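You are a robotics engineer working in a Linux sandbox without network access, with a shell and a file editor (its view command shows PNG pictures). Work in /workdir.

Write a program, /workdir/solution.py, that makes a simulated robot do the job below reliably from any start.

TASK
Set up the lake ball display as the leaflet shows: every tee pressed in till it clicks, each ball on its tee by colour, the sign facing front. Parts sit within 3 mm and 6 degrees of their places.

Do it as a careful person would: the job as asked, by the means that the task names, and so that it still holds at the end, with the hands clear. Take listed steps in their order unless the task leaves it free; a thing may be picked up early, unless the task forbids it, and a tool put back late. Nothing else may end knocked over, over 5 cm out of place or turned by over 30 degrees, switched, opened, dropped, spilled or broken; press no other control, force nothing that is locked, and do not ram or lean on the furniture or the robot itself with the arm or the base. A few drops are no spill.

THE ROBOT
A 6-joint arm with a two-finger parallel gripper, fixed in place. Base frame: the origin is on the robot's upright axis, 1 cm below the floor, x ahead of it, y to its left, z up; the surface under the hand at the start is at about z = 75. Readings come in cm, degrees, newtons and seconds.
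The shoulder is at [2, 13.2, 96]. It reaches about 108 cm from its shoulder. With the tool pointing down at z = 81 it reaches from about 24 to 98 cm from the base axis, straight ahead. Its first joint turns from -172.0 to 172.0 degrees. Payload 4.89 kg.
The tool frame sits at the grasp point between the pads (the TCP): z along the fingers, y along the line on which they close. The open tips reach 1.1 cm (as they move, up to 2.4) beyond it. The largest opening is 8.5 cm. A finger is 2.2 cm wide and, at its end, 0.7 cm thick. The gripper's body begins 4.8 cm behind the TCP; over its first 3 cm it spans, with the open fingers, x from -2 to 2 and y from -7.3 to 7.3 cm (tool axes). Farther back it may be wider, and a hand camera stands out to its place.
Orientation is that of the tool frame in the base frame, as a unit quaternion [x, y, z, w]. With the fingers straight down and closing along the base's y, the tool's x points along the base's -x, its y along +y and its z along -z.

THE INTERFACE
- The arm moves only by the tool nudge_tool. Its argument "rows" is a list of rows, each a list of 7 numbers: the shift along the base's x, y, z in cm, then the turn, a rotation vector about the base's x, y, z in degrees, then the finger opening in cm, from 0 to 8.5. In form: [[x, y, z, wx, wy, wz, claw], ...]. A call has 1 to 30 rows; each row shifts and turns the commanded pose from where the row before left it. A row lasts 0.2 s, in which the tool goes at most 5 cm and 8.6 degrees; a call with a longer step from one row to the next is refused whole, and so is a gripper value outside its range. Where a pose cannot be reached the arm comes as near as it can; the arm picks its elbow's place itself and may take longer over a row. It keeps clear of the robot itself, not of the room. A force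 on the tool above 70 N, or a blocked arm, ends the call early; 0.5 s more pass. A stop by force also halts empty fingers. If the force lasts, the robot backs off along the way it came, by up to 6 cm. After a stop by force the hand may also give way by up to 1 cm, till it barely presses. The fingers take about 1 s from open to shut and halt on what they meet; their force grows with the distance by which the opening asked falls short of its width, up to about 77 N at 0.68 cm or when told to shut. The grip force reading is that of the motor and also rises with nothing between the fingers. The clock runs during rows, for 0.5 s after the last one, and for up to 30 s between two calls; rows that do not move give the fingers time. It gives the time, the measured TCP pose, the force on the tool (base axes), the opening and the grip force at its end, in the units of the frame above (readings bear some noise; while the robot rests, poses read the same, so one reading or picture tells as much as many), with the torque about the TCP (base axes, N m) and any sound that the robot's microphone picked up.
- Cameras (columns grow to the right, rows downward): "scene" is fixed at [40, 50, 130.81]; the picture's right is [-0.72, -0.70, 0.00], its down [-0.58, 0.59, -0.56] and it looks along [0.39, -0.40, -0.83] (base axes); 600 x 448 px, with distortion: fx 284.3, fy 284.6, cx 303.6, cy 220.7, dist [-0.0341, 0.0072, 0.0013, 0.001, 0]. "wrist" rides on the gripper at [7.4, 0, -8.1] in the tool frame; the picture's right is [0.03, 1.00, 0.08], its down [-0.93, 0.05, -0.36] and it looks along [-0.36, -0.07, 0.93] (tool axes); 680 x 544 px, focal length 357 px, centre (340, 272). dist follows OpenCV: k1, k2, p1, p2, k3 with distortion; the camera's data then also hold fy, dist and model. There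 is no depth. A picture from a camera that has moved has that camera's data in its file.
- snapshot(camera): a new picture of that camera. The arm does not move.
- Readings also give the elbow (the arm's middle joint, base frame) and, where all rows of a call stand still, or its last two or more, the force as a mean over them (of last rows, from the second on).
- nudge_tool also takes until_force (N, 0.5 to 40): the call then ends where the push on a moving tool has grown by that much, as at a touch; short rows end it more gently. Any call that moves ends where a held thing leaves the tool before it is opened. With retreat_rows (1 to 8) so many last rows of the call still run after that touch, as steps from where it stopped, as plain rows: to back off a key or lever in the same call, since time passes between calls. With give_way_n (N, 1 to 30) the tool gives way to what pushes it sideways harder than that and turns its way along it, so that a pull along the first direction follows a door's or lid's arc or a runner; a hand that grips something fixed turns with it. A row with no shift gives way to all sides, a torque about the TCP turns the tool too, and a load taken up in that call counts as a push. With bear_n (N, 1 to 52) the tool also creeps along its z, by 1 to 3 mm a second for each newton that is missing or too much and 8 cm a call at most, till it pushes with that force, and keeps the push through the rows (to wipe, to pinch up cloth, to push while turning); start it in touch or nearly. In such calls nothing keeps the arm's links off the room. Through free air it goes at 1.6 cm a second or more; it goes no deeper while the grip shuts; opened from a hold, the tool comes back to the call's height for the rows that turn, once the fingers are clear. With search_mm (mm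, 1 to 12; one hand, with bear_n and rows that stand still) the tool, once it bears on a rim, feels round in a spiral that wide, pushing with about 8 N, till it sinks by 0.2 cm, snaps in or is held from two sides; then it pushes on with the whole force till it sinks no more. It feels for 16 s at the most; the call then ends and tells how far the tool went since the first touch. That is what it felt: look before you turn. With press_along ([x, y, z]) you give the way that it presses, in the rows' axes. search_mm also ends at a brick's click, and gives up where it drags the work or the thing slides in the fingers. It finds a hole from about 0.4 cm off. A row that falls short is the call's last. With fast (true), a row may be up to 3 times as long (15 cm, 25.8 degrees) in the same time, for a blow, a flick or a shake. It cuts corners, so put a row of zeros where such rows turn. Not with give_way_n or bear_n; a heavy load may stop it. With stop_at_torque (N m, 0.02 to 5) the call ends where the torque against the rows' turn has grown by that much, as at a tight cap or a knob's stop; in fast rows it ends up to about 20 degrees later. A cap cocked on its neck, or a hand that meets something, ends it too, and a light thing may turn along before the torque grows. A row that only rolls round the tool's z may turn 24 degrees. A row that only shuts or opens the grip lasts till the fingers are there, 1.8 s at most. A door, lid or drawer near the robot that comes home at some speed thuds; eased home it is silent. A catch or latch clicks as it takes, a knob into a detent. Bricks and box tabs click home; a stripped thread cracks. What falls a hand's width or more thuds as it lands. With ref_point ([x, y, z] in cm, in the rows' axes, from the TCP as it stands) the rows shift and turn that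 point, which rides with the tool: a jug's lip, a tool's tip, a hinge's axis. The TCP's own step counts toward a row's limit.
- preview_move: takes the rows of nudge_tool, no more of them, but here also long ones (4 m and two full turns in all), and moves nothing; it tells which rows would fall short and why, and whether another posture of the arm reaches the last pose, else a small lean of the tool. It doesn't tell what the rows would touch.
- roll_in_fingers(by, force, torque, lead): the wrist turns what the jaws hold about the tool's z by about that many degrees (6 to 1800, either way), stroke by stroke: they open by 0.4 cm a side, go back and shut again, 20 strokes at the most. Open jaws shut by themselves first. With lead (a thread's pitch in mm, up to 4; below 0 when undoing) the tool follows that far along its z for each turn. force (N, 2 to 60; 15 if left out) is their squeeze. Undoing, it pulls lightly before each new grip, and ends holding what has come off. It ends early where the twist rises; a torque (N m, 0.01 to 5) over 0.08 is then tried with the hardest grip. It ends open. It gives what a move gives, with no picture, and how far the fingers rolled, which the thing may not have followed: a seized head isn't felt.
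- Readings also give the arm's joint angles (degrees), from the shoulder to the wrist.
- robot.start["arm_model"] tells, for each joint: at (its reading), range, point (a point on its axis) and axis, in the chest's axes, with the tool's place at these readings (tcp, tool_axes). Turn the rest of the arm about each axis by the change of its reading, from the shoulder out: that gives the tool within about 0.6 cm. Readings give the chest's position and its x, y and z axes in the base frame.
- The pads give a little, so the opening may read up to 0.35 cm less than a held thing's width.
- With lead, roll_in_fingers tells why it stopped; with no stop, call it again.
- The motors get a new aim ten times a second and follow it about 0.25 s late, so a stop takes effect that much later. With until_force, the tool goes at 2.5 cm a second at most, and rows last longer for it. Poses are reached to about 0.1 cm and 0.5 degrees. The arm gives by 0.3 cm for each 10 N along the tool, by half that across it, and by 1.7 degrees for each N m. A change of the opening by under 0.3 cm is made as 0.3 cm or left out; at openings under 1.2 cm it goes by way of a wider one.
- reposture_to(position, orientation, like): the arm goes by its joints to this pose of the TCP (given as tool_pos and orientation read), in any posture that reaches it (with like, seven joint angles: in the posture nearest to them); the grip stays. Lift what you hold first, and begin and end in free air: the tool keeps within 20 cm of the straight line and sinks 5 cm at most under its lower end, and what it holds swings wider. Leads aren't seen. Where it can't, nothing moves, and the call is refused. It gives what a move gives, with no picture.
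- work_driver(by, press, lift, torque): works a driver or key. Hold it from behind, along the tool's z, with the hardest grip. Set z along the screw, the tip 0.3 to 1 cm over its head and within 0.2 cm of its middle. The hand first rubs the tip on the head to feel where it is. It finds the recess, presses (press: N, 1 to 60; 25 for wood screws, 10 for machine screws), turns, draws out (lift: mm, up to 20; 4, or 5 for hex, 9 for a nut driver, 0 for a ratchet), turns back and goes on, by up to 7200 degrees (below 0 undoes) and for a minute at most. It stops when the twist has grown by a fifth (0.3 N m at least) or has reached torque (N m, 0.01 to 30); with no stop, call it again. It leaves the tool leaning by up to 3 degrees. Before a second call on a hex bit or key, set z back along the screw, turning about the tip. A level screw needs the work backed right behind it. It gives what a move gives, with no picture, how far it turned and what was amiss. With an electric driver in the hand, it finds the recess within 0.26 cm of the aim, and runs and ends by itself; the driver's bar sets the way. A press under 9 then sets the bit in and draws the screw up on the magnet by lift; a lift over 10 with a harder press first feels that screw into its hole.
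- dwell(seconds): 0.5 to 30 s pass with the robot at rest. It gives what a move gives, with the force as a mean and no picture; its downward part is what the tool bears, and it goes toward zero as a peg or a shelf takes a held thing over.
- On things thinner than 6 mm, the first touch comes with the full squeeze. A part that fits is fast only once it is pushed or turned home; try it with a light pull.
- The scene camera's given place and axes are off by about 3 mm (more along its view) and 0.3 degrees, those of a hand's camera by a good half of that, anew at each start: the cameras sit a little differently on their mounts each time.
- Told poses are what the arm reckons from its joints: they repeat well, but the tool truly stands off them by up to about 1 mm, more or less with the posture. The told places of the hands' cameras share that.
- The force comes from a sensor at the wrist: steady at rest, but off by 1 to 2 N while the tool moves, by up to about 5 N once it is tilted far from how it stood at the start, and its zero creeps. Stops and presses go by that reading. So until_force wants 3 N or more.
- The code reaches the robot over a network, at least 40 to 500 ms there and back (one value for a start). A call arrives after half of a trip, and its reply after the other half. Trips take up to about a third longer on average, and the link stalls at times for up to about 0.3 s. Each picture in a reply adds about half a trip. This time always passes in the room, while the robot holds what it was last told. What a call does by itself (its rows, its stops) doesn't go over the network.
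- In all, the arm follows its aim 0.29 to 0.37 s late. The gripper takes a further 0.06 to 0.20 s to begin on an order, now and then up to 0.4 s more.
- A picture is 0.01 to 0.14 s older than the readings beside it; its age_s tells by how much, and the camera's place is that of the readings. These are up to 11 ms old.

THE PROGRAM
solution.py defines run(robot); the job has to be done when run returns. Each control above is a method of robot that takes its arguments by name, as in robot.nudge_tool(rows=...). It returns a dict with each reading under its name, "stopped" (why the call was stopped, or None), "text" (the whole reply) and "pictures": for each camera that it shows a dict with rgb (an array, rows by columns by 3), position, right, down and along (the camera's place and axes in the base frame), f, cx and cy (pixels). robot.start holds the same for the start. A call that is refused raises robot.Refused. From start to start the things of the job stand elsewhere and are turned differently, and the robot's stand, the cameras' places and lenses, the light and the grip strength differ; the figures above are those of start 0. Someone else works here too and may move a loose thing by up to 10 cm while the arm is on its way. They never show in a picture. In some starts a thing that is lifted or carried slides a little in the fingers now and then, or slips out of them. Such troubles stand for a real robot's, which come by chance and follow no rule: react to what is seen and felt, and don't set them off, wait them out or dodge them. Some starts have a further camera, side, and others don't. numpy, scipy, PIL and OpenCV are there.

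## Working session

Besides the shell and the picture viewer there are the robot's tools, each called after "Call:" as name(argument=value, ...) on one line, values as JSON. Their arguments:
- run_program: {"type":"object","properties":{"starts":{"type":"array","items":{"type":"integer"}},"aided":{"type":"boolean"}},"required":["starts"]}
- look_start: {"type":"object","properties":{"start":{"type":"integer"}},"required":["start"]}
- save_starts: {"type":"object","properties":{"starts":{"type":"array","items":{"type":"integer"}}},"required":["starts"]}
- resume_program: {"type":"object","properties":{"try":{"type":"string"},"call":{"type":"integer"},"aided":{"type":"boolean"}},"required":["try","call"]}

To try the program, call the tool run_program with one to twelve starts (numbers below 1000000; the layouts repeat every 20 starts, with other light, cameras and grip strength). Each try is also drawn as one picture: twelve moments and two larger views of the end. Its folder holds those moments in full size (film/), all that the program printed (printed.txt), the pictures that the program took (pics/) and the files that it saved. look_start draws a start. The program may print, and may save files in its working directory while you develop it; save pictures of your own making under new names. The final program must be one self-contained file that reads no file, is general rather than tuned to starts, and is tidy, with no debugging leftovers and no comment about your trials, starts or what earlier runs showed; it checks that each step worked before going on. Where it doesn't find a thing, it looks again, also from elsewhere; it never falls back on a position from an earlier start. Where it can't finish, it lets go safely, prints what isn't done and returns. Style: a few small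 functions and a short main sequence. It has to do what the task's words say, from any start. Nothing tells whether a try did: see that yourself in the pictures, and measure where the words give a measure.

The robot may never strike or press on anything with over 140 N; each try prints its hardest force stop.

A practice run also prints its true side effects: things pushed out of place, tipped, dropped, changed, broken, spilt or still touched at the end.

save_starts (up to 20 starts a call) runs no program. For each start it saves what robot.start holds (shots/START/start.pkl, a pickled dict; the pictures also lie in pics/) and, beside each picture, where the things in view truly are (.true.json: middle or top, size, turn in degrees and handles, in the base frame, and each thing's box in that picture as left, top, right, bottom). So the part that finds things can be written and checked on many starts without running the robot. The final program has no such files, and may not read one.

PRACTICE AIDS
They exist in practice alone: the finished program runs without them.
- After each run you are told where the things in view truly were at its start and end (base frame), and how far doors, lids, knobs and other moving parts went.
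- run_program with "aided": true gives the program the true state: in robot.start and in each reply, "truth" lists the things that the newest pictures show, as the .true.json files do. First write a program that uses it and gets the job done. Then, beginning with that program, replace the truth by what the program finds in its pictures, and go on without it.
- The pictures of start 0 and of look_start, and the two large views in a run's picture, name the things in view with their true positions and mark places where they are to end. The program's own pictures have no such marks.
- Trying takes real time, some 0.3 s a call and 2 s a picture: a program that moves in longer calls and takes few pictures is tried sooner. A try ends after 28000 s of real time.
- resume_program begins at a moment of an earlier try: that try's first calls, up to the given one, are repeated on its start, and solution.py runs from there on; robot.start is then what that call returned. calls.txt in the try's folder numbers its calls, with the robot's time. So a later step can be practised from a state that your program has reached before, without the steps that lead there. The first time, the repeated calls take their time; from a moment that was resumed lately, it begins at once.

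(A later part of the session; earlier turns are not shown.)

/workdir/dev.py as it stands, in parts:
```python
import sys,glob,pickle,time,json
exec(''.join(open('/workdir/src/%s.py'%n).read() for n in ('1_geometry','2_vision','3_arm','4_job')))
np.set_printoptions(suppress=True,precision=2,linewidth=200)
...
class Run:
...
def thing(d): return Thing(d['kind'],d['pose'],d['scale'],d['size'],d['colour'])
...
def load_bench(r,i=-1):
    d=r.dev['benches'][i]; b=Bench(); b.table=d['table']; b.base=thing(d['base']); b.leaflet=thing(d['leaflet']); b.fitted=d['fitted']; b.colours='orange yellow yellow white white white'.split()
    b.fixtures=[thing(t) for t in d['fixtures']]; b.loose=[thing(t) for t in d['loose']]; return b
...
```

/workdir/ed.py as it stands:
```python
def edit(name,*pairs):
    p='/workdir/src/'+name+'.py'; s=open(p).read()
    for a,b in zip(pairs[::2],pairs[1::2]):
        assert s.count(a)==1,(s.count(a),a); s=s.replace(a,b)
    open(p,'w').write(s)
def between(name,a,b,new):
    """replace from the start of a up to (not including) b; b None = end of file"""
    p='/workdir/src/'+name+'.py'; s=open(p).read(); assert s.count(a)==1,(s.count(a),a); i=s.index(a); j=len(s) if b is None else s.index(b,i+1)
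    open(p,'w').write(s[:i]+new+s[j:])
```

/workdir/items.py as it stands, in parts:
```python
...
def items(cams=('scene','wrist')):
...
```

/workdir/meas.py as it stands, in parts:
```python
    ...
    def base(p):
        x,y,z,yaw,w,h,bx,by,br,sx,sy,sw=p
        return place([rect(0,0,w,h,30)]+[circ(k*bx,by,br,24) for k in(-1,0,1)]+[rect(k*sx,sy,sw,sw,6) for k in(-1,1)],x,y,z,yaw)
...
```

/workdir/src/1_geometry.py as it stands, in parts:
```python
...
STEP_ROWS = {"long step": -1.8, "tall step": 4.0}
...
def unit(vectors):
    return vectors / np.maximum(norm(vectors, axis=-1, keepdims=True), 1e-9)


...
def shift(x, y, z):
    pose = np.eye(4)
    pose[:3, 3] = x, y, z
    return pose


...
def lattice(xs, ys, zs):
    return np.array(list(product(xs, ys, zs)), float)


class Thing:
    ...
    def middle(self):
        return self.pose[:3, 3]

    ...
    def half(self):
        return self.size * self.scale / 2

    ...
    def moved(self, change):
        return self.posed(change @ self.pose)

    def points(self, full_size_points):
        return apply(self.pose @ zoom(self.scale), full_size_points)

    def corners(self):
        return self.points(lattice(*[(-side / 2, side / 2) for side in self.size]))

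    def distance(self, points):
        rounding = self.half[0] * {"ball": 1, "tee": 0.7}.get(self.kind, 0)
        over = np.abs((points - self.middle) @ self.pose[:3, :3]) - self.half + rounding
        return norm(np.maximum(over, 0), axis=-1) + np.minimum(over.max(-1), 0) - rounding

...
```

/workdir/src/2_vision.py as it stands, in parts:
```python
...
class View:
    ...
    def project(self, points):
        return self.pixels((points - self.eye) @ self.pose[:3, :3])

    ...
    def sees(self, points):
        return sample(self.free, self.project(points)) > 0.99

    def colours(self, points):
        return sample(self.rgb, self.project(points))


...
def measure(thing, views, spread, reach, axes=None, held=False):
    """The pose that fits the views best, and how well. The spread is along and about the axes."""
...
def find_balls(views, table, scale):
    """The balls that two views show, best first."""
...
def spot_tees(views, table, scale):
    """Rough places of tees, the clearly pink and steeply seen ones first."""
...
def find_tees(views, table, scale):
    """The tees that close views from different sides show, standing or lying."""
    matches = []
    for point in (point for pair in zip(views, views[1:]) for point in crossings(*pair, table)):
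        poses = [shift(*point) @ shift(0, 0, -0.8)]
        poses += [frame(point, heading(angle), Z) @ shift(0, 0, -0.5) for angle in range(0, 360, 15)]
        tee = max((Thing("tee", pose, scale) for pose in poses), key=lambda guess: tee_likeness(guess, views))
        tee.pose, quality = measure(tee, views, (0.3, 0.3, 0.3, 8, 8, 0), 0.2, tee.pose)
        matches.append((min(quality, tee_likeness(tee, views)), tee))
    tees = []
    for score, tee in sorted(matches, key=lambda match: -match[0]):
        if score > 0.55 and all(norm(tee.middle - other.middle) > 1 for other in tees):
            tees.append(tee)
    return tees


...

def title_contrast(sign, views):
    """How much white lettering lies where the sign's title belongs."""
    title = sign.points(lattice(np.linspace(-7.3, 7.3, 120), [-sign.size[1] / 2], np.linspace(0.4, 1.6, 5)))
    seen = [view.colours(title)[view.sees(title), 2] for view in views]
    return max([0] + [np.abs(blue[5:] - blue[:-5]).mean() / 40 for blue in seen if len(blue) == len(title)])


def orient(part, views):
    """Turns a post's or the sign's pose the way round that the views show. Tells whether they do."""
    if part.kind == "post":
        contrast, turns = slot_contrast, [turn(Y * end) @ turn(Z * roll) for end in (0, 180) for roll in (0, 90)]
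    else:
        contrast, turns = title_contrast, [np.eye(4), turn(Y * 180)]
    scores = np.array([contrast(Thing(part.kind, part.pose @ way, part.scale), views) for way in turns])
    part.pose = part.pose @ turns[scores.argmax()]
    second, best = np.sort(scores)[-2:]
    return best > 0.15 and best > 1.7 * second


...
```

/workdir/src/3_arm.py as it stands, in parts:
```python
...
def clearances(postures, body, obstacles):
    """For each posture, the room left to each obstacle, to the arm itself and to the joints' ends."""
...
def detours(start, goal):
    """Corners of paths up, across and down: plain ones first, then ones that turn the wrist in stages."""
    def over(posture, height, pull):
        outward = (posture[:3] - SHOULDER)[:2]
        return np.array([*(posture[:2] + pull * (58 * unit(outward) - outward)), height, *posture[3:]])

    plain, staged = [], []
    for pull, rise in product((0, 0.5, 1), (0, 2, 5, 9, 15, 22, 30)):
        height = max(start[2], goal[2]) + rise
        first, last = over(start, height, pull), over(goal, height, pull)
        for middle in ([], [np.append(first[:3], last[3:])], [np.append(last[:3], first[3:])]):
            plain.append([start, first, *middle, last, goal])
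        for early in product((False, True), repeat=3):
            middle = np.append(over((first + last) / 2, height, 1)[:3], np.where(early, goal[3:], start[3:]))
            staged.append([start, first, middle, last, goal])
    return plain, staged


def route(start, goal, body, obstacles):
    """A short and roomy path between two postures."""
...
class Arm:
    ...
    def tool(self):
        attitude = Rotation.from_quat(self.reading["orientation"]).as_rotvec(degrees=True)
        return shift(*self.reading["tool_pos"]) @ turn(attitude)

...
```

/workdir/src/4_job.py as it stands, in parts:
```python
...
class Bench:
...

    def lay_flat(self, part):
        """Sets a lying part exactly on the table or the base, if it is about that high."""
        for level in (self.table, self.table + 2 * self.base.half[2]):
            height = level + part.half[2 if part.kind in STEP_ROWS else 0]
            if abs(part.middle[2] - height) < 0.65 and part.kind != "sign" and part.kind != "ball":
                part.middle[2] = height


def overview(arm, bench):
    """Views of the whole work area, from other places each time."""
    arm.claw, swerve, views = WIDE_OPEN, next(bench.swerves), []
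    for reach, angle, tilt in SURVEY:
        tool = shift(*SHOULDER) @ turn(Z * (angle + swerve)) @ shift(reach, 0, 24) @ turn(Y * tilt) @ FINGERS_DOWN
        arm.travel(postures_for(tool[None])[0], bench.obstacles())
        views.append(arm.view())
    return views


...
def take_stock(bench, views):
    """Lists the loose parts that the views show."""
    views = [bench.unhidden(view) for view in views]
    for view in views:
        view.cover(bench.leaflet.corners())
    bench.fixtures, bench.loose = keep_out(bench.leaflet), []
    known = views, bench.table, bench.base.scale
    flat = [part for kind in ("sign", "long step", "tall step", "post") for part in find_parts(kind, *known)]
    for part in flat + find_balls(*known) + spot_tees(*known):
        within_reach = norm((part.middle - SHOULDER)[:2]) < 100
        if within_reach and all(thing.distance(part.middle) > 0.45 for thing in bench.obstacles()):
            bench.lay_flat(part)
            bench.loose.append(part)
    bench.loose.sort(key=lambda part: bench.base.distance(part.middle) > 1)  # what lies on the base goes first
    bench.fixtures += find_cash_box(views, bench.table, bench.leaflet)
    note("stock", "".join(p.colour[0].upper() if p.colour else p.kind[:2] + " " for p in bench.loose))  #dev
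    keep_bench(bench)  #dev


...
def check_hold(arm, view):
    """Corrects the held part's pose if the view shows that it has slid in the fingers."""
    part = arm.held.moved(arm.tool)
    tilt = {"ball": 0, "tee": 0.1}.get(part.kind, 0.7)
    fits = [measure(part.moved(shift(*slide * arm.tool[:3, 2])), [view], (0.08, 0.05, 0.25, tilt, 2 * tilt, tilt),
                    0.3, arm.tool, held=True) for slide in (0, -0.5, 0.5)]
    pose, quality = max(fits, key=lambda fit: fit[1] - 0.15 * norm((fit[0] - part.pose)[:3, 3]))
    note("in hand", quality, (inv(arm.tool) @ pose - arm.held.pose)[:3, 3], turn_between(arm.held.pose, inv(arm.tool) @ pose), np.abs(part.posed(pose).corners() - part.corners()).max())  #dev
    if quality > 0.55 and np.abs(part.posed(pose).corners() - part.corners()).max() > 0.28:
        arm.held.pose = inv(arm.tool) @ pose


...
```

```bash
cd /workdir && python - <<'E'
from ed import *
edit('3_arm',
'''    """Corners of paths up, across and down: plain ones first, then ones that turn the wrist in stages."""''',
'''    """Corners of paths up, across and down: plain ones, ones that turn the wrist in stages, and swerving ones."""''',
'''    return plain, staged
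''','''    swerves = np.random.default_rng(0).normal(size=(300, 6)) * (3, 3, 0, 20, 12, 20)
    return plain, staged, [[start, *corners[1:-1] + swerve, goal] for corners, swerve in zip(cycle(plain + staged), swerves)]
''')
between('2_vision','def title_contrast','def orient','''def title_contrast(sign, views):
    """How much white lettering shows where the sign's title belongs."""
    title = sign.points(lattice(np.linspace(-7.3, 7.3, 120), [-sign.size[1] / 2], np.linspace(0.4, 1.6, 5)))
    steps = []
    for view in views:
        blue, seen = view.colours(title)[:, 2], view.sees(title)
        if unit(view.eye - sign.middle) @ sign.pose[:3, 1] < -0.15:
            steps.extend(np.abs(blue[5:] - blue[:-5])[seen[5:] & seen[:-5]])
    return sum(steps) / max(len(steps), 200) / 40


''')
E
python - <<'E'
import os; os.chdir('/workdir')
from dev import *
r=Run('018_start18')
for c,start,goal,body,obs in r.dev['routes'][:3]:
    t=time.time(); obs=[thing(t) for t in obs]; p=route(start,goal,body,obs); print(len(p),clearances(p,body,obs).min(),time.time()-t)
E
awk -F'[][]' '$2>=48 && $2<=80' runs/018_start19/log.txt | cut -c1-200; echo;  awk -F'[][]' '$2>=176 && $2<=215' runs/018_start223/log.txt | cut -c1-200; awk '$1>=180 && $1<=184' runs/018_start223/moves.txt | cut -c1-300; echo;  awk -F'[][]' '$2>=228 && $2<=430 || /stock/' runs/018_start220/log.txt | grep -v track | cut -c1-200;
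```

```text
30 1.7459500612632155 3.5107171535491943
38 1.7459500612632155 5.505248308181763
37 1.7459500612632155 5.502575874328613
[48] check ('tall step', 0) [(0.89, array([ 0.  , -0.05, -0.05]))]
[52] examined tee 9 [54.17 44.24 75.55] [1.0, 1.0, 1.0, 1.0, 0.999, 1.0, 0.998, 0.999, 0.999]
[52] SETBACK fit ('tee', 0) there is no room to grip it
[64] track 1.0 [-0.02  0.04 -0.03] 0.02 633
[68] track 1.0 [ 0.03 -0.02 -0.01] -0.05 478
[68] stock si po po WYYWWOte te te te te te 
[72] examined tee 6 [58.23 40.38 75.56] [1.0, 1.0, 1.0, 1.0, 1.0, 1.0]
[72] grip tee 1.65 [-0.   -0.    2.45] [ 0.  0. -1.] [58.23 40.36 78.01 -0.22 89.62 -4.16]
[75] relook 0.96 [0.04 0.   0.  ] 0.0
[77] gap 1.2 1.21 [-0.6, 0.3, 0.1] 44.2
[80] in hand 0.85 [0.02 0.02 0.06] [ 0.   -0.03 -0.  ] 0.06
[80] track 1.0 [0.01 0.06 0.  ] 0.0 195

[178] lying 0.95 0.99 [-0.   -0.09 -0.14] [-0.7   0.29 -0.24]
[178] examined post 1 [ 81.98 -24.48  75.6 ] [0.0]
[178] grip post 2.85 [0.   1.95 2.45] [-0.   -0.71 -0.71] [ 79.54 -24.74  77.55 -35.87  60.76 -34.05]
[181] relook 0.98 [-0.04 -0.05  0.  ] -0.01
[184] SETBACK fit ('post', 0) the fingers met something
[197] track 1.0 [ 0.    0.04 -0.03] 0.03 509
[201] track 1.0 [-0.01 -0.01  0.02] -0.05 359
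[201] stock si po po WYYWWO
[205] lying 0.91 0.91 [-0.   -0.    0.01] [ 0.04 -0.   -0.  ]
[205] examined post 1 [ 72.04 -22.91  75.6 ] [0.0]
[205] grip post 3.66 [0.   1.95 2.45] [-0.   -0.71 -0.71] [ 69.62 -23.31  77.55 -31.    55.58 -43.26]
[208] relook 0.99 [ 0.   -0.01  0.  ] -0.01
[210] gap 1.57 1.54 [0.1, -0.8, 0.7] 59.0
[213] in hand 0.81 [ 0.    0.03 -0.12] [-0.08  0.06  0.04] 0.1
[213] track 1.0 [ 0.  0. -0.] 0.09 74
180 t 352.6 n 2 [0. 0. 0.] claw 3.04  -> [79.53, -24.75, 82.52] F [-0.2, -0.6, 1.2] M [0.06, 0.12, 0.03] gap 3.08 0.0
182 t 356.5 n 15 [-0.03 -0.04 -4.97] claw 3.04 {'until_force': 6} -> [79.57, -24.75, 78.25] F [-0.2, -0.8, 0.7] M [0.09, 0.06, 0.04] gap 3.08 0.0 stopped in row 15: the force on the tool changed by as much as was asked; the commanded pose now lies on the row's line, as far along as the tool got
183 t 357.6 n 2 [0. 0. 0.] claw 3.04  -> [79.49, -24.79, 78.26] F [0.0, -0.3, 0.7] M [0.04, 0.08, 0.0] gap 3.08 0.0
184 t 359.1 n 4 [-3.5  -0.37  3.55] claw 3.04  -> [75.99, -25.08, 81.8] F [0.2, -0.9, 0.3] M [0.1, 0.06, 0.06] gap 3.08 0.0

[20] stock si lo ta po WWYWOYte te te te te te 
[42] stock si lo ta po po YWWYWOte te te te te te 
[79] stock si ta YWWWYOte te te te te te 
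[231] pressed True [ 0.1   0.   -0.04] [-8.7, 1.9, 47.9]
[232] SETBACK fit ('post', 0) it is not to be seen
[248] stock si po YWWWYO
[252] lying 0.96 0.96 [-0.    0.   -0.01] [ 0.49  0.43 -0.07]
[252] examined post 1 [ 74.86 -32.64  75.76] [0.0]
[252] grip post 3.8 [0.   1.95 0.95] [-0.   -0.71 -0.71] [ 74.   -33.06  77.72 -13.9   46.76 109.87]
[255] relook 0.88 [-0.1  -0.06  0.  ] 0.06
[257] gap 1.51 1.51 [0.0, -0.8, 0.0] 46.7
[260] in hand 0.74 [ 0.   -0.03  0.07] [ 0.04 -0.02  0.08] 0.05
[263] touch [-0.1   0.09  0.14] [-0.8, 0.1, 0.2]
[266] check ('post', 0) [(0.83, array([-0.04, -0.01,  0.13]))]
[266] SETBACK fit ('post', 1) it is not to be seen
[282] stock si po WYWWYO
[286] lying 0.95 1.0 [-0.02 -0.02 -0.05] [-0.32  0.59 -0.13]
[286] examined post 1 [ 55.61 -20.65  75.76] [0.0]
[286] grip post 4.95 [0.   2.17 0.67] [-0.   -0.87 -0.5 ] [ 55.07 -20.25  77.93 -30.    89.65  -0.61]
[289] relook 0.0 [0. 0. 0.] 0.0
[289] SETBACK fit ('post', 1) it is no longer where it was
[306] stock si WYWWOY
[306] SETBACK fit ('post', 1) it is not to be seen
[323] stock si po YWWYWO
[327] lying 0.93 1.0 [-0.01 -0.   -0.03] [ 0.09  0.1  -0.05]
[327] examined post 1 [ 51.47 -25.86  75.76] [0.0]
[327] grip post 4.64 [0.   2.17 3.67] [-0.   -0.87 -0.5 ] [ 49.33 -22.87  77.93 -29.23  97.09  12.44]
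[330] relook 0.93 [-0.03 -0.01  0.  ] -0.03
[332] gap 1.51 1.51 [-0.2, 0.6, 0.8] 35.4
[336] in hand 0.73 [-0.02  0.03  0.01] [-0.07 -0.04  0.07] 0.03
[339] touch [-0.01  0.01  0.08] [-1.4, -0.9, 0.7]
[342] check ('post', 1) [(0.9, array([ 0.21, -0.18,  0.07]))]
[346] lying 0.98 0.99 [ 0. -0.  0.] [0.34 0.62 0.05]
[346] examined sign 0  []
[346] SETBACK fit ('sign', 0) it is not to be seen
[362] stock si WYWWYO
[366] lying 0.93 0.96 [ 0.   -0.01 -0.02] [ 0.8   1.12 -0.  ]
[366] examined sign 1 [47.89 -3.42 76.49] [0.0]
[366] grip sign 8.85 [ 1.48 -1.36  0.  ] [-0.5   0.87 -0.  ] [ 48.66  -2.15  77.86  13.88 116.87 -61.34]
[369] relook 0.83 [-0.04  0.01  0.  ] 0.12
[371] gap 5.31 5.3 [0.6, 0.5, -0.6] 45.9
[375] in hand 0.65 [-0.    0.01  0.06] [-0.2  -0.64  0.42] 0.17
[378] touch [ 0.01 -0.05  2.47] [-2.0, -2.2, 1.3]
[381] touch [-0.08  0.05  2.48] [-2.1, -1.8, 2.3]
[384] touch [ 0.22 -0.18  2.28] [-2.8, -2.0, 1.2]
[387] touch [0.06 0.01 2.47] [-1.9, -1.8, 1.0]
[390] touch [0.05 0.01 2.47] [-2.3, -1.3, 1.4]
[393] touch [-0.22  0.07  2.48] [-2.0, -2.1, 1.3]
[396] touch [ 0.19 -0.05  2.44] [-2.2, -1.8, 0.8]
[399] touch [-0.12  0.    2.47] [-2.2, -1.8, 1.0]
[402] touch [ 0.16 -0.09  2.22] [-2.0, -1.4, 1.9]
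[405] touch [-0.27  0.1   2.46] [-2.0, -1.9, 0.8]
[408] touch [ 0.3  -0.17  0.08] [-2.1, -2.1, 0.7]
[415] centre 0.94 [-0.45  0.01  0.  ] 0
[419] gap 5.31 5.3 [-2.0, -2.1, 0.1] 45.7
[427] centre 0.94 [0.07 0.04 0.03] 0
[428] check ('sign', 0) [(0.95, array([ 0.04, -0.13, -0.01]))]
[428] grip ball 1.75 [-0.26  0.15  1.12] [ 0.22 -0.13 -0.97] [ 76.2   54.06  79.08  -7.05 103.27  61.7 ]
```

```bash
cd /workdir && awk -F'[][]' '$2>=230 && $2<=270' runs/018_start111/log.txt | cut -c1-200; python - <<'E'
import os; os.chdir('/workdir')
from dev import *
for n,ns in (('018_start220',(369,375,412,415)),('018_start111',range(238,256))):
    r=Run(n)
    for k in ns:
        if k in r.numbers:
            v=r.view(k); t=[x for x in v.truth if x['name'] in('price sign','sign post')]
            print(n,k,[(x['centre'],x['yaw'],x['tilt']) for x in t], v.held and v.held.moved(v.tool).middle, [f['pose'][:3,3] for f in r.fits if f['call']==k and f['thing']['kind']=='sign'],v.tool[:3,2])
E
python dev.py 018_start220 369 375 294 296 298 300
```

```text
[233] track 1.0 [-0.01 -0.02  0.  ] 0.02 240
[233] stock si WYWWYO
[237] lying 1.0 1.0 [ 0.01  0.   -0.  ] [ 0.19  0.76 -0.01]
[237] examined sign 1 [ 52.27 -21.57  75.84] [-0.0]
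[237] grip sign 9.09 [ 1.46 -1.34  0.  ] [-0.5   0.87 -0.  ] [ 51.86 -22.97  77.18  19.32  66.59  48.58]
[240] relook 0.84 [-0.02  0.01  0.  ] 0.06
[242] gap 5.47 5.47 [0.0, 0.2, -0.1] 19.9
[246] in hand 0.69 [-0.08 -0.03  0.1 ] [ 0.11 -0.01  0.34] 0.13
[246] track 0.0 [0. 0. 0.] 0.0 0
[249] touch [0.08 0.04 0.04] [-3.3, -1.5, 2.0]
[256] track 1.0 [0.05 0.02 0.01] 0.01 270
[256] centre 0.93 [ 0.48 -0.04 -0.02] 0
[260] gap 5.47 5.47 [-3.7, -1.5, 0.3] 17.4
[268] track 1.0 [-0.01 -0.02  0.  ] -0.01 270
[268] centre 0.94 [-0.01 -0.02 -0.04] 0
[269] check ('sign', 0) [(0.94, array([-0.01,  0.01, -0.06]))]
[269] grip ball 2.35 [-0.    0.    1.15] [ 0. -0. -1.] [74.33 44.32 78.42 -0.   90.   53.5 ]
018_start220 369 [([73.6, 5.1, 83.0], 65.0, 0), ([80.6, 19.7, 83.0], 64.0, 0), ([47.9, -3.4, 76.5], 59.0, 90)] None [array([47.85, -3.4 , 76.49])] [-0.25 -0.43 -0.87]
018_start220 375 [([73.6, 5.1, 83.0], 65.0, 0), ([80.6, 19.7, 83.0], 64.0, 0), ([77.0, 12.9, 95.1], -116.0, 1)] [77.11 12.36 95.08] [array([77.12, 12.34, 95.09]), array([77.06, 12.31, 95.09]), array([77.17, 12.36, 95.09])] [ 1.    0.07 -0.  ]
018_start220 415 [([73.6, 5.1, 83.0], 64.0, 0), ([80.6, 19.7, 83.0], 65.0, 0), ([77.3, 12.8, 90.7], -115.0, 0)] None [array([77.28, 12.79, 90.6 ])] [ 0.06 -0.19 -0.98]
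018_start111 240 [([61.6, -2.9, 82.7], -144.0, 0), ([75.2, 6.7, 82.7], 35.0, 0), ([52.2, -21.6, 75.9], -106.0, 90)] None [array([ 52.25, -21.56,  75.84])] [ 0.14  0.48 -0.87]
018_start111 246 [([61.6, -2.9, 82.7], -144.0, 0), ([75.2, 6.7, 82.7], 35.0, 0), ([68.0, 1.6, 95.0], -145.0, 0)] [68.47  1.83 95.05] [array([68.56,  1.71, 95.01]), array([68.53,  1.72, 95.01]), array([68.53,  1.55, 94.99])] [ 0.91 -0.41 -0.  ]
018_start111 254 [([61.6, -2.9, 82.7], -144.0, 0), ([75.2, 6.7, 82.7], 35.0, 0), ([68.1, 1.7, 90.6], -145.0, 0)] None [] [ 0.16 -0.02 -0.99]
```

View /workdir/v/a.png

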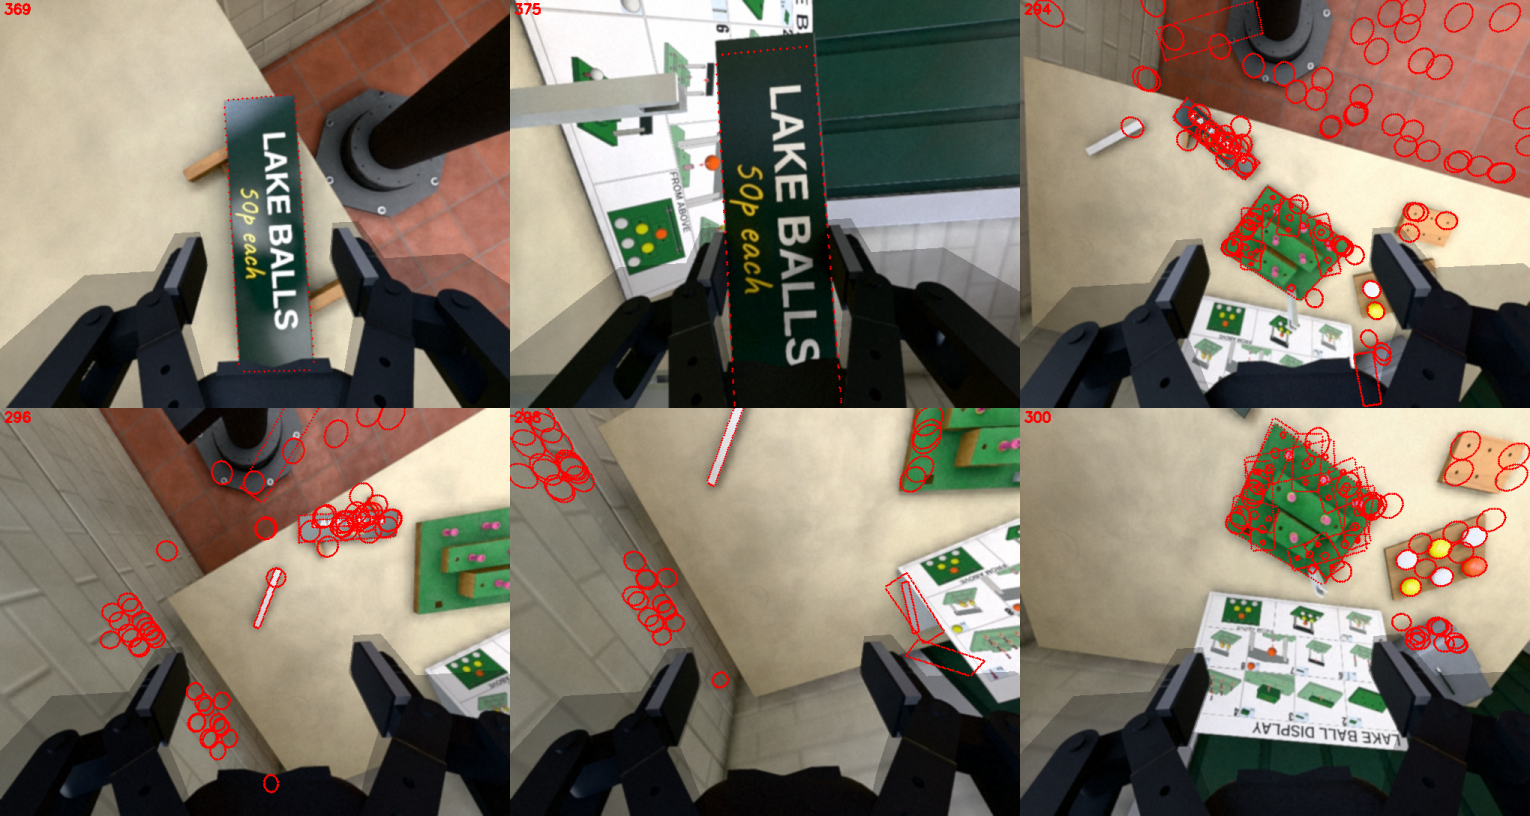

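```bash
cd /workdir && cat th.py; cat > t.py <<'E'
from dev import *
N={'post':'sign post','sign':'price sign','long step':'long step','tall step':'tall step','ball':'sample ball'}
Q={k:([],[]) for k in N}
for d in sorted(glob.glob('runs/01[78]*')):
    r=Run(d[5:]); calls={b['call'] for b in r.dev['benches']}
    for f in r.fits:
        k=f['thing']['kind']
        if k in N and f['call'] in calls and f['call'] not in f['views']:
            T=[x['centre'] for n in f['views'] for x in r.dev['views'][n]['truth'] if x['name']==N[k]]
            ok=any(norm(np.array(t)-f['pose'][:3,3])<.8 for t in T)
            Q[k][ok].append((round(float(f['quality']),2),d[5:]+':%d'%f['call']))
for k,(bad,good) in Q.items(): print(k,len(good),sorted(good)[:12],'\n   false',len(bad),[b[0] for b in sorted(bad)[::-1][:20]])
E
python t.py
```

```text
from dev import *
import dev
NAME={'sign':'price sign','post':'sign post','tee':'castle tee','ball':'sample ball','long step':'long step','tall step':'tall step'}
rows={}; out=[]
dev.note=lambda *a: out.append(a)
class A: pass
for d in sorted(sum((glob.glob('runs/%s_*'%a) for a in sys.argv[1:]),[])):
    r=Run(d[5:])
    for n in r.numbers:
        if not r.dev['views'][n]['held']: continue
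        v=r.view(n); a=A(); a.tool=T=v.tool; a.held=v.held; k=v.held.kind; prior=T@v.held.pose
        check_hold(a,v); _,q,dp,dr,mx=out[-1]
        c=[np.array(t['centre']) for t in v.truth if t['name']==NAME[k] and norm(t['centre']-prior[:3,3])<2]
        rows.setdefault(k,[]).append((d[9:],n,q,(c[0]-prior[:3,3])@T[:3,:3] if c else np.full(3,np.nan),dp,dr,round(mx,2)))
for k,R in rows.items():
    A=np.array([x[3] for x in R]);B=np.array([x[4] for x in R]);C=np.array([x[5] for x in R])
    print(k,len(R),'true-prior',np.nanmedian(A,0),np.nanstd(A,0),'meas-prior',np.median(B,0),B.std(0),'rot',np.median(C,0),C.std(0))
    for x in R:
        if norm(x[3])>.27 or x[6]>.25 or x[2]<.55: print('   ',x[0],x[1],round(x[2],2),*x[3:])
post 63 [(0.96, '017_start111:128'), (0.96, '017_start111:128'), (0.96, '017_start111:248'), (0.98, '017_start111:248'), (0.98, '018_start14:20'), (0.99, '018_start16:20'), (0.99, '018_start17:20'), (0.99, '018_start222:20'), (1.0, '017_start111:188'), (1.0, '017_start111:188'), (1.0, '017_start111:20'), (1.0, '017_start111:20')] 
   false 96 [1.0, 0.95, 0.95, 0.92, 0.89, 0.86, 0.86, 0.81, 0.8, 0.8, 0.78, 0.78, 0.77, 0.77, 0.76, 0.76, 0.75, 0.75, 0.74, 0.73]
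sign 36 [(0.77, '018_start17:20'), (0.86, '018_start17:244'), (0.86, '018_start222:20'), (0.89, '017_start111:228'), (0.92, '017_start111:248'), (0.94, '017_start111:20'), (0.96, '017_start111:188'), (0.96, '018_start18:20'), (0.96, '018_start220:42'), (0.97, '017_start13:21'), (0.97, '018_start220:20'), (0.97, '018_start220:248')] 
   false 240 [0.7, 0.54, 0.54, 0.5, 0.45, 0.45, 0.44, 0.44, 0.43, 0.43, 0.43, 0.42, 0.42, 0.42, 0.41, 0.41, 0.41, 0.41, 0.4, 0.39]
long step 17 [(0.98, '018_start222:20'), (0.99, '018_start17:20'), (0.99, '018_start220:20'), (1.0, '017_start111:20'), (1.0, '017_start13:21'), (1.0, '017_start1:21'), (1.0, '017_start7:21'), (1.0, '018_start111:20'), (1.0, '018_start12:21'), (1.0, '018_start14:20'), (1.0, '018_start15:20'), (1.0, '018_start16:20')] 
   false 145 [0.34, 0.33, 0.31, 0.31, 0.31, 0.31, 0.31, 0.31, 0.31, 0.31, 0.31, 0.31, 0.31, 0.3, 0.3, 0.3, 0.3, 0.3, 0.3, 0.3]
tall step 18 [(0.96, '018_start220:20'), (0.97, '018_start18:20'), (0.97, '018_start220:42'), (0.97, '018_start222:20'), (0.99, '018_start17:20'), (1.0, '017_start111:20'), (1.0, '017_start13:21'), (1.0, '017_start1:21'), (1.0, '017_start7:21'), (1.0, '018_start111:20'), (1.0, '018_start12:21'), (1.0, '018_start14:20')] 
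   false 198 [0.75, 0.75, 0.75, 0.74, 0.74, 0.74, 0.73, 0.73, 0.73, 0.72, 0.72, 0.72, 0.72, 0.72, 0.71, 0.71, 0.7, 0.7, 0.69, 0.69]
ball 338 [(0.8, '017_start111:248'), (0.81, '017_start111:128'), (0.81, '017_start111:268'), (0.83, '017_start111:268'), (0.83, '018_start111:233'), (0.83, '018_start111:233'), (0.84, '017_start111:208'), (0.85, '017_start111:188'), (0.86, '017_start111:20'), (0.86, '018_start19:20'), (0.88, '017_start111:128'), (0.88, '017_start13:21')] 
   false 5135 [0.72, 0.65, 0.63, 0.6, 0.59, 0.58, 0.57, 0.57, 0.57, 0.57, 0.57, 0.56, 0.56, 0.56, 0.55, 0.54, 0.54, 0.54, 0.54, 0.54]
```

```bash
cd /workdir && cat > t.py <<'E'
from dev import *
r=Run('018_start220')
for i,b in enumerate(r.dev['benches']):
    B=load_bench(r,i)
    print(b['call'],[(p.kind,p.middle) for p in B.loose if p.kind in('post','sign','tall step')],[(p.kind,p.middle) for p in B.fixtures[3:]])
    for f in r.fits:
        if f['call']==b['call'] and f['thing']['kind']=='post' and f['call'] not in f['views']: print('    ',f['thing']['pose'][:3,3],f['pose'][:3,3],round(f['quality'],2),f['views'])
E
python t.py
```

```text
20 [('sign', array([47.9 , -3.42, 76.24])), ('tall step', array([64.76, -4.4 , 77.09])), ('post', array([ 74.74, -32.69,  75.76]))] [('cash box', array([109.  ,  60.75,  80.01])), ('cash box', array([98.75, 79.25, 80.01])), ('cash box', array([66.5 , 84.25, 80.01])), ('cash box', array([119.75,  64.75,  80.01])), ('cash box', array([97.25, 50.25, 80.01]))]
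     [ 74.75 -32.75  75.76] [ 74.74 -32.69  75.76] 1.0 [8, 6]
     [ 55.25 -20.5   75.76] [ 55.62 -20.68  75.39] 1.0 [8, 6]
     [99.5  -3.25 75.76] [99.68 -3.52 75.78] 0.54 [8]
     [47.   -3.25 75.76] [47.15 -2.95 75.43] 0.77 [4, 6]
     [100.    -1.25  75.76] [99.59  0.05 75.79] 0.68 [8]
42 [('sign', array([47.86, -3.44, 76.38])), ('tall step', array([64.75, -4.41, 77.09])), ('post', array([ 74.76, -32.72,  75.76])), ('post', array([45.69, -5.32, 75.76]))] [('cash box', array([97.75, 50.25, 80.01])), ('cash box', array([120.75,  56.75,  80.01])), ('cash box', array([110.5 ,  79.  ,  80.01])), ('cash box', array([96.5 , 80.5 , 80.01]))]
     [ 74.75 -32.75  75.76] [ 74.76 -32.72  75.76] 1.0 [34, 32]
     [ 55.25 -20.5   75.76] [ 55.59 -20.71  75.39] 1.0 [34, 32]
     [125.    -7.5   75.76] [124.48  -8.79  75.69] 0.33 [34]
     [98.   -3.   75.76] [98.33 -3.11 75.79] 0.4 [34]
     [45.75 -5.5  75.76] [45.69 -5.32 75.76] 0.71 [32, 30]
79 [('sign', array([47.89, -3.42, 76.19])), ('tall step', array([66.71, -4.5 , 77.09]))] [('cash box', array([76.5 , 77.25, 80.01])), ('cash box', array([103.25,  78.75,  80.01])), ('cash box', array([98.5 , 52.  , 80.01])), ('cash box', array([119.25,  49.  ,  80.01]))]
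     [ 74.75 -32.75  75.76] [ 74.79 -32.76  75.45] 1.0 [71, 73]
     [ 55.25 -20.5   75.76] [ 55.69 -20.64  75.11] 1.0 [71, 69]
     [99.25 -3.25 75.76] [99.6  -3.72 75.82] 0.55 [71]
     [47.   -3.25 75.76] [47.14 -2.94 75.47] 0.77 [67, 69]
248 [('sign', array([47.81, -3.43, 76.45])), ('post', array([ 74.75, -32.73,  75.76]))] [('cash box', array([89.25, 84.25, 80.01]))]
     [ 55.25 -20.5   75.76] [ 55.55 -20.73  75.3 ] 1.0 [238, 240]
     [ 74.5  -32.75  75.76] [ 74.75 -32.73  75.76] 1.0 [240, 238]
     [46.75 -3.5  75.76] [47.14 -2.85 75.81] 0.73 [238, 236]
     [99.5  -3.5  75.76] [99.77 -3.18 75.71] 0.76 [240, 238]
282 [('sign', array([47.94, -3.39, 76.19])), ('post', array([ 55.62, -20.7 ,  75.76]))] [('cash box', array([98.  , 52.  , 80.01])), ('cash box', array([113.5 ,  54.75,  80.01])), ('cash box', array([84.5 , 67.25, 80.01]))]
     [ 55.5  -20.75  75.76] [ 55.62 -20.7   75.76] 1.0 [274, 276]
     [47.   -3.25 75.76] [47.18 -2.9  75.37] 0.74 [270, 272]
     [99.5  51.75 75.76] [99.14 51.73 76.05] 0.75 [278, 276]
306 [('sign', array([47.87, -3.4 , 76.3 ]))] [('cash box', array([97.5 , 78.75, 80.01])), ('cash box', array([110.5 ,  62.  ,  80.01])), ('cash box', array([66.5 , 84.5 , 80.01])), ('cash box', array([96.25, 50.  , 80.01]))]
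     [ 51.25 -25.75  75.76] [ 51.43 -25.86  75.37] 1.0 [298, 296]
     [99.25 -3.25 75.76] [99.7  -3.53 75.76] 0.57 [298]
     [47.   -3.25 75.76] [47.14 -2.91 75.63] 0.76 [294, 296]
323 [('sign', array([47.85, -3.43, 76.39])), ('post', array([ 51.4 , -25.84,  75.76]))] [('cash box', array([97.5 , 50.  , 80.01])), ('cash box', array([120.75,  56.75,  80.01])), ('cash box', array([100.5 ,  80.  ,  80.01])), ('cash box', array([87.75, 79.25, 80.01])), ('cash box', array([109.75,  48.25,  80.01]))]
     [ 51.25 -25.75  75.76] [ 51.4  -25.84  75.76] 1.0 [313, 315]
     [98.   -3.   75.76] [97.62 -2.86 75.75] 0.38 [315]
     [125.25  -7.25  75.76] [124.36  -8.09  75.67] 0.45 [315]
     [45.5  -5.25 75.76] [45.7  -5.26 75.7 ] 0.67 [313, 311]
362 [('sign', array([47.91, -3.4 , 76.22]))] [('cash box', array([76.5 , 77.25, 80.01])), ('cash box', array([103.5 ,  78.75,  80.01])), ('cash box', array([98.25, 52.  , 80.01])), ('cash box', array([119.  ,  49.  ,  80.01]))]
     [47.   -3.25 75.76] [47.16 -2.94 75.45] 0.75 [350, 352]
     [99.25 -3.25 75.76] [99.58 -3.75 75.81] 0.52 [354]
```

```bash
cd /workdir && python th.py 017 018 > /tmp/old.txt; python - <<'E'
from ed import *
edit('4_job',
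'''    fits = [measure(part.moved(shift(*slide * arm.tool[:3, 2])), [view], (0.08, 0.05, 0.25, tilt, 2 * tilt, tilt),
                    0.3, arm.tool, held=True) for slide in (0, -0.5, 0.5)]
''','''    slides = lattice((0, -0.5, 0.5), [0], (0, -0.5, 0.5)) @ arm.tool[:3, :3].T
    fits = [measure(part.moved(shift(*slide)), [view], (0.15, 0.05, 0.2, tilt, 2 * tilt, tilt), 0.2, arm.tool, held=True)
            for slide in slides]
''','fit[1] - 0.15 * norm','fit[1] - 0.1 * norm')
between('4_job','    def lay_flat','def overview','''    def lay_flat(self, part):
        """Sets a lying part exactly on the table or the base, if it is about that high."""
        level = self.table + 2 * self.base.half[2] * (self.base.distance(part.middle) < 1)
        height = level + part.half[2 if part.kind in STEP_ROWS else 0]
        if abs(part.middle[2] - height) < 0.9 and part.kind not in ("sign", "ball"):
            part.middle[2] = height


''')
edit('4_job','''    for part in flat + find_balls(*known) + spot_tees(*known):
''','''    for part in flat:
        bench.lay_flat(part)
    for part in flat + find_balls(*known) + spot_tees(*known):
''','''            bench.lay_flat(part)
            bench.loose.append(part)''','''            bench.loose.append(part)''',
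''' and part.kind not in ("sign", "ball"):''',''' and part.kind != "sign":''')
edit('2_vision','''        if score > 0.55 and all(norm(tee.middle - other.middle) > 1 for other in tees):
''','''        apart = [norm(view.project(tee.middle) - view.project(other.middle)) for view, other in product(views, tees)]
        if score > 0.55 and min(apart, default=99) > 12:
''')
E
python th.py 017 018 > /tmp/new.txt; cat /tmp/old.txt; echo; cat /tmp/new.txt
```

```text
long step 16 true-prior [-0.02  0.01  0.03] [0.06 0.03 0.21] meas-prior [-0.04  0.01  0.13] [0.04 0.04 0.22] rot [-0.1  -0.24 -0.06] [0.16 0.17 0.14]
    start111 28 0.84 [-0.02 -0.    0.61] [-0.02  0.01  0.74] [-0.12 -0.11 -0.37] 0.76
    start17 28 0.76 [-0.04 -0.05  0.69] [-0.05 -0.02  0.8 ] [-0.07 -0.17 -0.06] 0.83
    start220 50 0.85 [-0.01  0.01  0.1 ] [-0.01  0.06  0.2 ] [-0.21 -0.4   0.18] 0.26
tall step 16 true-prior [-0.06 -0.02  0.03] [0.06 0.04 0.06] meas-prior [-0.07  0.    0.13] [0.03 0.05 0.05] rot [ 0.01 -0.35  0.09] [0.09 0.29 0.12]
tee 95 true-prior [ 0.01 -0.01  0.05] [0.07 0.06 0.06] meas-prior [ 0.01 -0.    0.06] [0.04 0.04 0.06] rot [ 0.01 -0.01 -0.  ] [0.03 0.04 0.  ]
    start13 230 0.52 [-0.02 -0.03 -0.02] [-0.04 -0.01  0.1 ] [ 0.02 -0.02 -0.02] 0.1
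    start222 102 0.55 [nan nan nan] [ 0.04 -0.    0.1 ] [ 0.01  0.03 -0.  ] 0.1
post 29 true-prior [0.02 0.01 0.04] [0.07 0.05 0.05] meas-prior [-0.02  0.01  0.06] [0.04 0.03 0.12] rot [-0.04 -0.02 -0.01] [0.1  0.33 0.16]
    start16 195 0.77 [ 0.06 -0.04  0.03] [-0.05  0.01  0.32] [-0.04 -0.67 -0.01] 0.35
    start222 213 0.77 [ 0.12 -0.06  0.14] [-0.04  0.02  0.27] [ 0.   -0.38 -0.02] 0.27
sign 14 true-prior [-0.02 -0.03 -0.05] [0.21 0.05 0.13] meas-prior [-0.01 -0.    0.13] [0.08 0.03 0.11] rot [ 0.05 -0.04 -0.04] [0.17 0.26 0.18]
    start13 292 0.63 [-0.26 -0.04  0.28] [-0.26  0.03  0.42] [ 0.3  -0.17 -0.1 ] 0.45
    start111 246 0.69 [-0.41 -0.05 -0.33] [-0.08 -0.03  0.1 ] [ 0.11 -0.01  0.34] 0.13
    start16 238 0.84 [-0.14  0.03 -0.12] [-0.09 -0.03  0.15] [-0.08 -0.59 -0.05] 0.27
    start220 375 0.65 [ 0.55  0.02 -0.07] [-0.    0.01  0.06] [-0.2  -0.64  0.42] 0.17
    start222 232 0.9 [-0.1   0.02 -0.12] [ 0.01 -0.01  0.28] [ 0.06  0.03 -0.04] 0.28
ball 84 true-prior [ 0.   -0.01  0.  ] [0.08 0.04 0.07] meas-prior [-0.01  0.01  0.03] [0.04 0.03 0.07] rot [-0. -0.  0.] [0. 0. 0.]
    start1 232 0.27 [ 0.1  -0.01 -0.16] [-0.01  0.01  0.  ] [ 0. -0. -0.] 0.01
    start13 319 0.35 [ 0.01 -0.07  0.07] [ 0.05 -0.01  0.09] [ 0. -0.  0.] 0.09
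    start7 263 0.42 [-0.01 -0.04  0.08] [0.03 0.01 0.09] [0. 0. 0.] 0.09
    start17 344 0.78 [ 0.15  0.01 -0.25] [-0.01 -0.02 -0.21] [ 0. -0.  0.] 0.21
    start222 251 0.68 [-0.25 -0.05 -0.12] [-0.21 -0.02 -0.21] [0. 0. 0.] 0.21

long step 16 true-prior [-0.02  0.01  0.03] [0.06 0.03 0.21] meas-prior [-0.04  0.01  0.13] [0.04 0.04 0.22] rot [-0.13 -0.25 -0.06] [0.16 0.17 0.14]
    start111 28 0.84 [-0.02 -0.    0.61] [-0.02  0.01  0.74] [-0.13 -0.1  -0.36] 0.76
    start17 28 0.77 [-0.04 -0.05  0.69] [-0.05 -0.02  0.8 ] [-0.07 -0.18 -0.06] 0.83
    start220 50 0.86 [-0.01  0.01  0.1 ] [-0.01  0.06  0.19] [-0.21 -0.42  0.18] 0.26
tall step 16 true-prior [-0.06 -0.02  0.03] [0.06 0.04 0.06] meas-prior [-0.09  0.    0.17] [0.04 0.05 0.05] rot [-0.   -0.4   0.09] [0.11 0.31 0.12]
    start13 43 0.82 [-0.07 -0.02 -0.02] [-0.09  0.07  0.2 ] [-0.13 -0.72  0.12] 0.26
    start7 43 0.81 [ 0.04 -0.02  0.04] [-0.04  0.03  0.19] [-0.01 -0.94  0.14] 0.26
    start15 51 0.79 [-0.08  0.06  0.1 ] [-0.1  -0.01  0.22] [ 0.09 -0.68 -0.06] 0.27
    start17 42 0.79 [-0.14 -0.04  0.21] [-0.08 -0.    0.23] [-0.1  -0.25  0.35] 0.26
    start223 45 0.81 [-0.06 -0.09  0.02] [-0.11 -0.04  0.24] [ 0.12 -0.7   0.13] 0.3
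tee 95 true-prior [ 0.01 -0.01  0.05] [0.07 0.06 0.06] meas-prior [ 0.01 -0.    0.05] [0.08 0.04 0.11] rot [ 0.01 -0.01  0.  ] [0.03 0.05 0.  ]
    start13 230 0.52 [-0.02 -0.03 -0.02] [-0.05 -0.01  0.11] [ 0.02 -0.01 -0.02] 0.11
    start16 81 0.86 [ 0.06 -0.02  0.01] [-0.12 -0.01  0.28] [ 0.01 -0.   -0.  ] 0.28
    start16 102 0.9 [nan nan nan] [-0.11  0.01  0.26] [-0.    0.12 -0.  ] 0.26
    start224 167 0.87 [ 0.05 -0.07  0.03] [-0.31 -0.06  0.44] [-0.02 -0.01  0.  ] 0.44
post 29 true-prior [0.02 0.01 0.04] [0.07 0.05 0.05] meas-prior [-0.04  0.01  0.07] [0.1  0.03 0.16] rot [-0.05  0.08 -0.  ] [0.1  0.64 0.17]
    start1 196 0.83 [ 0.02 -0.04 -0.02] [-0.26  0.02  0.3 ] [-0.09  0.77 -0.06] 0.49
    start111 188 0.89 [0.11 0.01 0.04] [-0.02  0.02  0.37] [-0.17 -0.44  0.1 ] 0.26
    start14 210 0.79 [0.1  0.14 0.12] [-0.21 -0.06  0.41] [0.16 1.18 0.25] 0.59
    start15 201 0.91 [-0.06  0.01 -0.03] [-0.24 -0.03  0.04] [ 0.14  1.64 -0.07] 0.35
    start16 195 0.78 [ 0.06 -0.04  0.03] [-0.07  0.01  0.37] [-0.04 -0.58 -0.  ] 0.39
    start19 206 0.81 [ 0.1  -0.05  0.05] [-0.22  0.03  0.19] [-0.07  1.18 -0.11] 0.42
    start222 194 0.8 [ 0.08 -0.    0.14] [-0.18  0.04  0.42] [-0.18  1.51 -0.05] 0.63
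    start222 213 0.8 [ 0.12 -0.06  0.14] [-0.22 -0.    0.41] [-0.08  1.85  0.26] 0.69
    start224 210 0.76 [ 0.04 -0.03  0.05] [-0.22 -0.05  0.4 ] [-0.01  1.18  0.44] 0.58
sign 14 true-prior [-0.02 -0.03 -0.05] [0.21 0.05 0.13] meas-prior [-0.03 -0.    0.18] [0.25 0.03 0.12] rot [ 0.03 -0.02 -0.02] [0.14 0.15 0.21]
    start13 292 0.64 [-0.26 -0.04  0.28] [-0.26  0.03  0.42] [ 0.27 -0.14 -0.09] 0.45
    start111 246 0.81 [-0.41 -0.05 -0.33] [-0.48 -0.04 -0.03] [0.08 0.05 0.31] 0.44
    start15 241 0.95 [-0.11  0.04 -0.05] [-0.32 -0.    0.21] [ 0.18 -0.   -0.1 ] 0.37
    start16 238 0.99 [-0.14  0.03 -0.12] [-0.29 -0.04  0.19] [ 0.01 -0.12  0.11] 0.29
    start220 375 0.82 [ 0.55  0.02 -0.07] [0.64 0.02 0.34] [ 0.03 -0.4   0.62] 0.72
ball 84 true-prior [ 0.   -0.01  0.  ] [0.08 0.04 0.07] meas-prior [-0.03  0.01  0.04] [0.07 0.03 0.09] rot [-0. -0.  0.] [0. 0. 0.]
    start1 232 0.28 [ 0.1  -0.01 -0.16] [ 0.13  0.01 -0.11] [ 0. -0. -0.] 0.13
    start13 319 0.33 [ 0.01 -0.07  0.07] [ 0.01 -0.01  0.13] [ 0. -0.  0.] 0.13
    start7 263 0.42 [-0.01 -0.04  0.08] [-0.09  0.02  0.21] [0. 0. 0.] 0.21
    start111 319 0.93 [-0.05 -0.02  0.22] [-0.03 -0.01  0.26] [-0.  0.  0.] 0.26
    start17 344 0.78 [ 0.15  0.01 -0.25] [-0.04 -0.02 -0.18] [ 0. -0.  0.] 0.18
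    start220 436 0.75 [-0.05  0.03  0.16] [-0.17  0.01  0.33] [-0.  0.  0.] 0.28
    start222 251 0.72 [-0.25 -0.05 -0.12] [-0.38 -0.02  0.08] [0. 0. 0.] 0.3
```

```bash
cd /workdir && python - <<'E'
from ed import *
edit('4_job','(0.15, 0.05, 0.2, tilt, 2 * tilt, tilt), 0.2,','(0.08, 0.05, 0.15, tilt, 2 * tilt, tilt), 0.25,','fit[1] - 0.1 * norm','fit[1] - 0.17 * norm')
E
python th.py 017 018
```

```text
long step 16 true-prior [-0.02  0.01  0.03] [0.06 0.03 0.21] meas-prior [-0.04  0.01  0.12] [0.04 0.04 0.22] rot [-0.13 -0.27 -0.06] [0.16 0.15 0.15]
    start111 28 0.84 [-0.02 -0.    0.61] [-0.02  0.01  0.74] [-0.13 -0.09 -0.36] 0.76
    start17 28 0.77 [-0.04 -0.05  0.69] [-0.05 -0.02  0.79] [-0.07 -0.21 -0.06] 0.83
tall step 16 true-prior [-0.06 -0.02  0.03] [0.06 0.04 0.06] meas-prior [-0.08  0.    0.15] [0.06 0.05 0.06] rot [-0.01 -0.33  0.09] [0.1  0.41 0.13]
    start13 43 0.82 [-0.07 -0.02 -0.02] [-0.09  0.07  0.2 ] [-0.13 -0.76  0.13] 0.27
    start15 51 0.78 [-0.08  0.06  0.1 ] [-0.1  -0.01  0.22] [ 0.09 -0.69 -0.06] 0.27
tee 95 true-prior [ 0.01 -0.01  0.05] [0.07 0.06 0.06] meas-prior [ 0.01 -0.    0.07] [0.05 0.04 0.06] rot [ 0.01 -0.01 -0.  ] [0.03 0.04 0.  ]
    start13 230 0.52 [-0.02 -0.03 -0.02] [-0.03 -0.01  0.08] [ 0.02 -0.02 -0.02] 0.08
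    start224 60 0.85 [nan nan nan] [-0.08 -0.01  0.26] [-0.02 -0.01  0.  ] 0.26
post 29 true-prior [0.02 0.01 0.04] [0.07 0.05 0.05] meas-prior [-0.02  0.02  0.03] [0.06 0.03 0.09] rot [-0.05  0.   -0.  ] [0.11 0.51 0.15]
    start15 201 0.91 [-0.06  0.01 -0.03] [-0.28 -0.03  0.02] [ 0.13  2.33 -0.01] 0.44
    start222 213 0.8 [ 0.12 -0.06  0.14] [-0.05  0.02  0.37] [ 0.03 -0.49  0.01] 0.36
sign 14 true-prior [-0.02 -0.03 -0.05] [0.21 0.05 0.13] meas-prior [-0.02 -0.    0.19] [0.27 0.03 0.14] rot [ 0.04 -0.   -0.03] [0.14 0.16 0.21]
    start13 292 0.64 [-0.26 -0.04  0.28] [-0.25  0.03  0.43] [ 0.22 -0.07 -0.09] 0.45
    start111 246 0.82 [-0.41 -0.05 -0.33] [-0.48 -0.04 -0.08] [0.01 0.13 0.28] 0.44
    start14 229 0.78 [ 0.09 -0.06  0.12] [ 0.05 -0.05  0.27] [ 0.35  0.13 -0.21] 0.28
    start15 241 0.98 [-0.11  0.04 -0.05] [-0.38 -0.    0.22] [ 0.17  0.16 -0.09] 0.44
    start16 238 0.95 [-0.14  0.03 -0.12] [-0.48 -0.05  0.24] [0.05 0.26 0.16] 0.48
    start220 375 0.83 [ 0.55  0.02 -0.07] [0.61 0.02 0.3 ] [ 0.04 -0.22  0.61] 0.68
ball 84 true-prior [ 0.   -0.01  0.  ] [0.08 0.04 0.07] meas-prior [-0.03  0.01  0.03] [0.08 0.03 0.1 ] rot [-0. -0.  0.] [0. 0. 0.]
    start1 232 0.27 [ 0.1  -0.01 -0.16] [-0.01  0.01  0.  ] [ 0. -0. -0.] 0.01
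    start13 319 0.32 [ 0.01 -0.07  0.07] [ 0.02 -0.01  0.12] [ 0. -0.  0.] 0.12
    start7 263 0.42 [-0.01 -0.04  0.08] [-0.08  0.02  0.2 ] [0. 0. 0.] 0.2
    start7 277 0.82 [ 0.06 -0.02  0.04] [-0.2   0.03  0.32] [-0.  0. -0.] 0.32
    start14 247 0.78 [-0.02  0.15  0.06] [-0.23 -0.01  0.34] [-0.  0. -0.] 0.34
    start17 344 0.82 [ 0.15  0.01 -0.25] [ 0.11 -0.01 -0.35] [ 0. -0.  0.] 0.35
    start222 251 0.73 [-0.25 -0.05 -0.12] [-0.38 -0.02  0.07] [0. 0. 0.] 0.3
```

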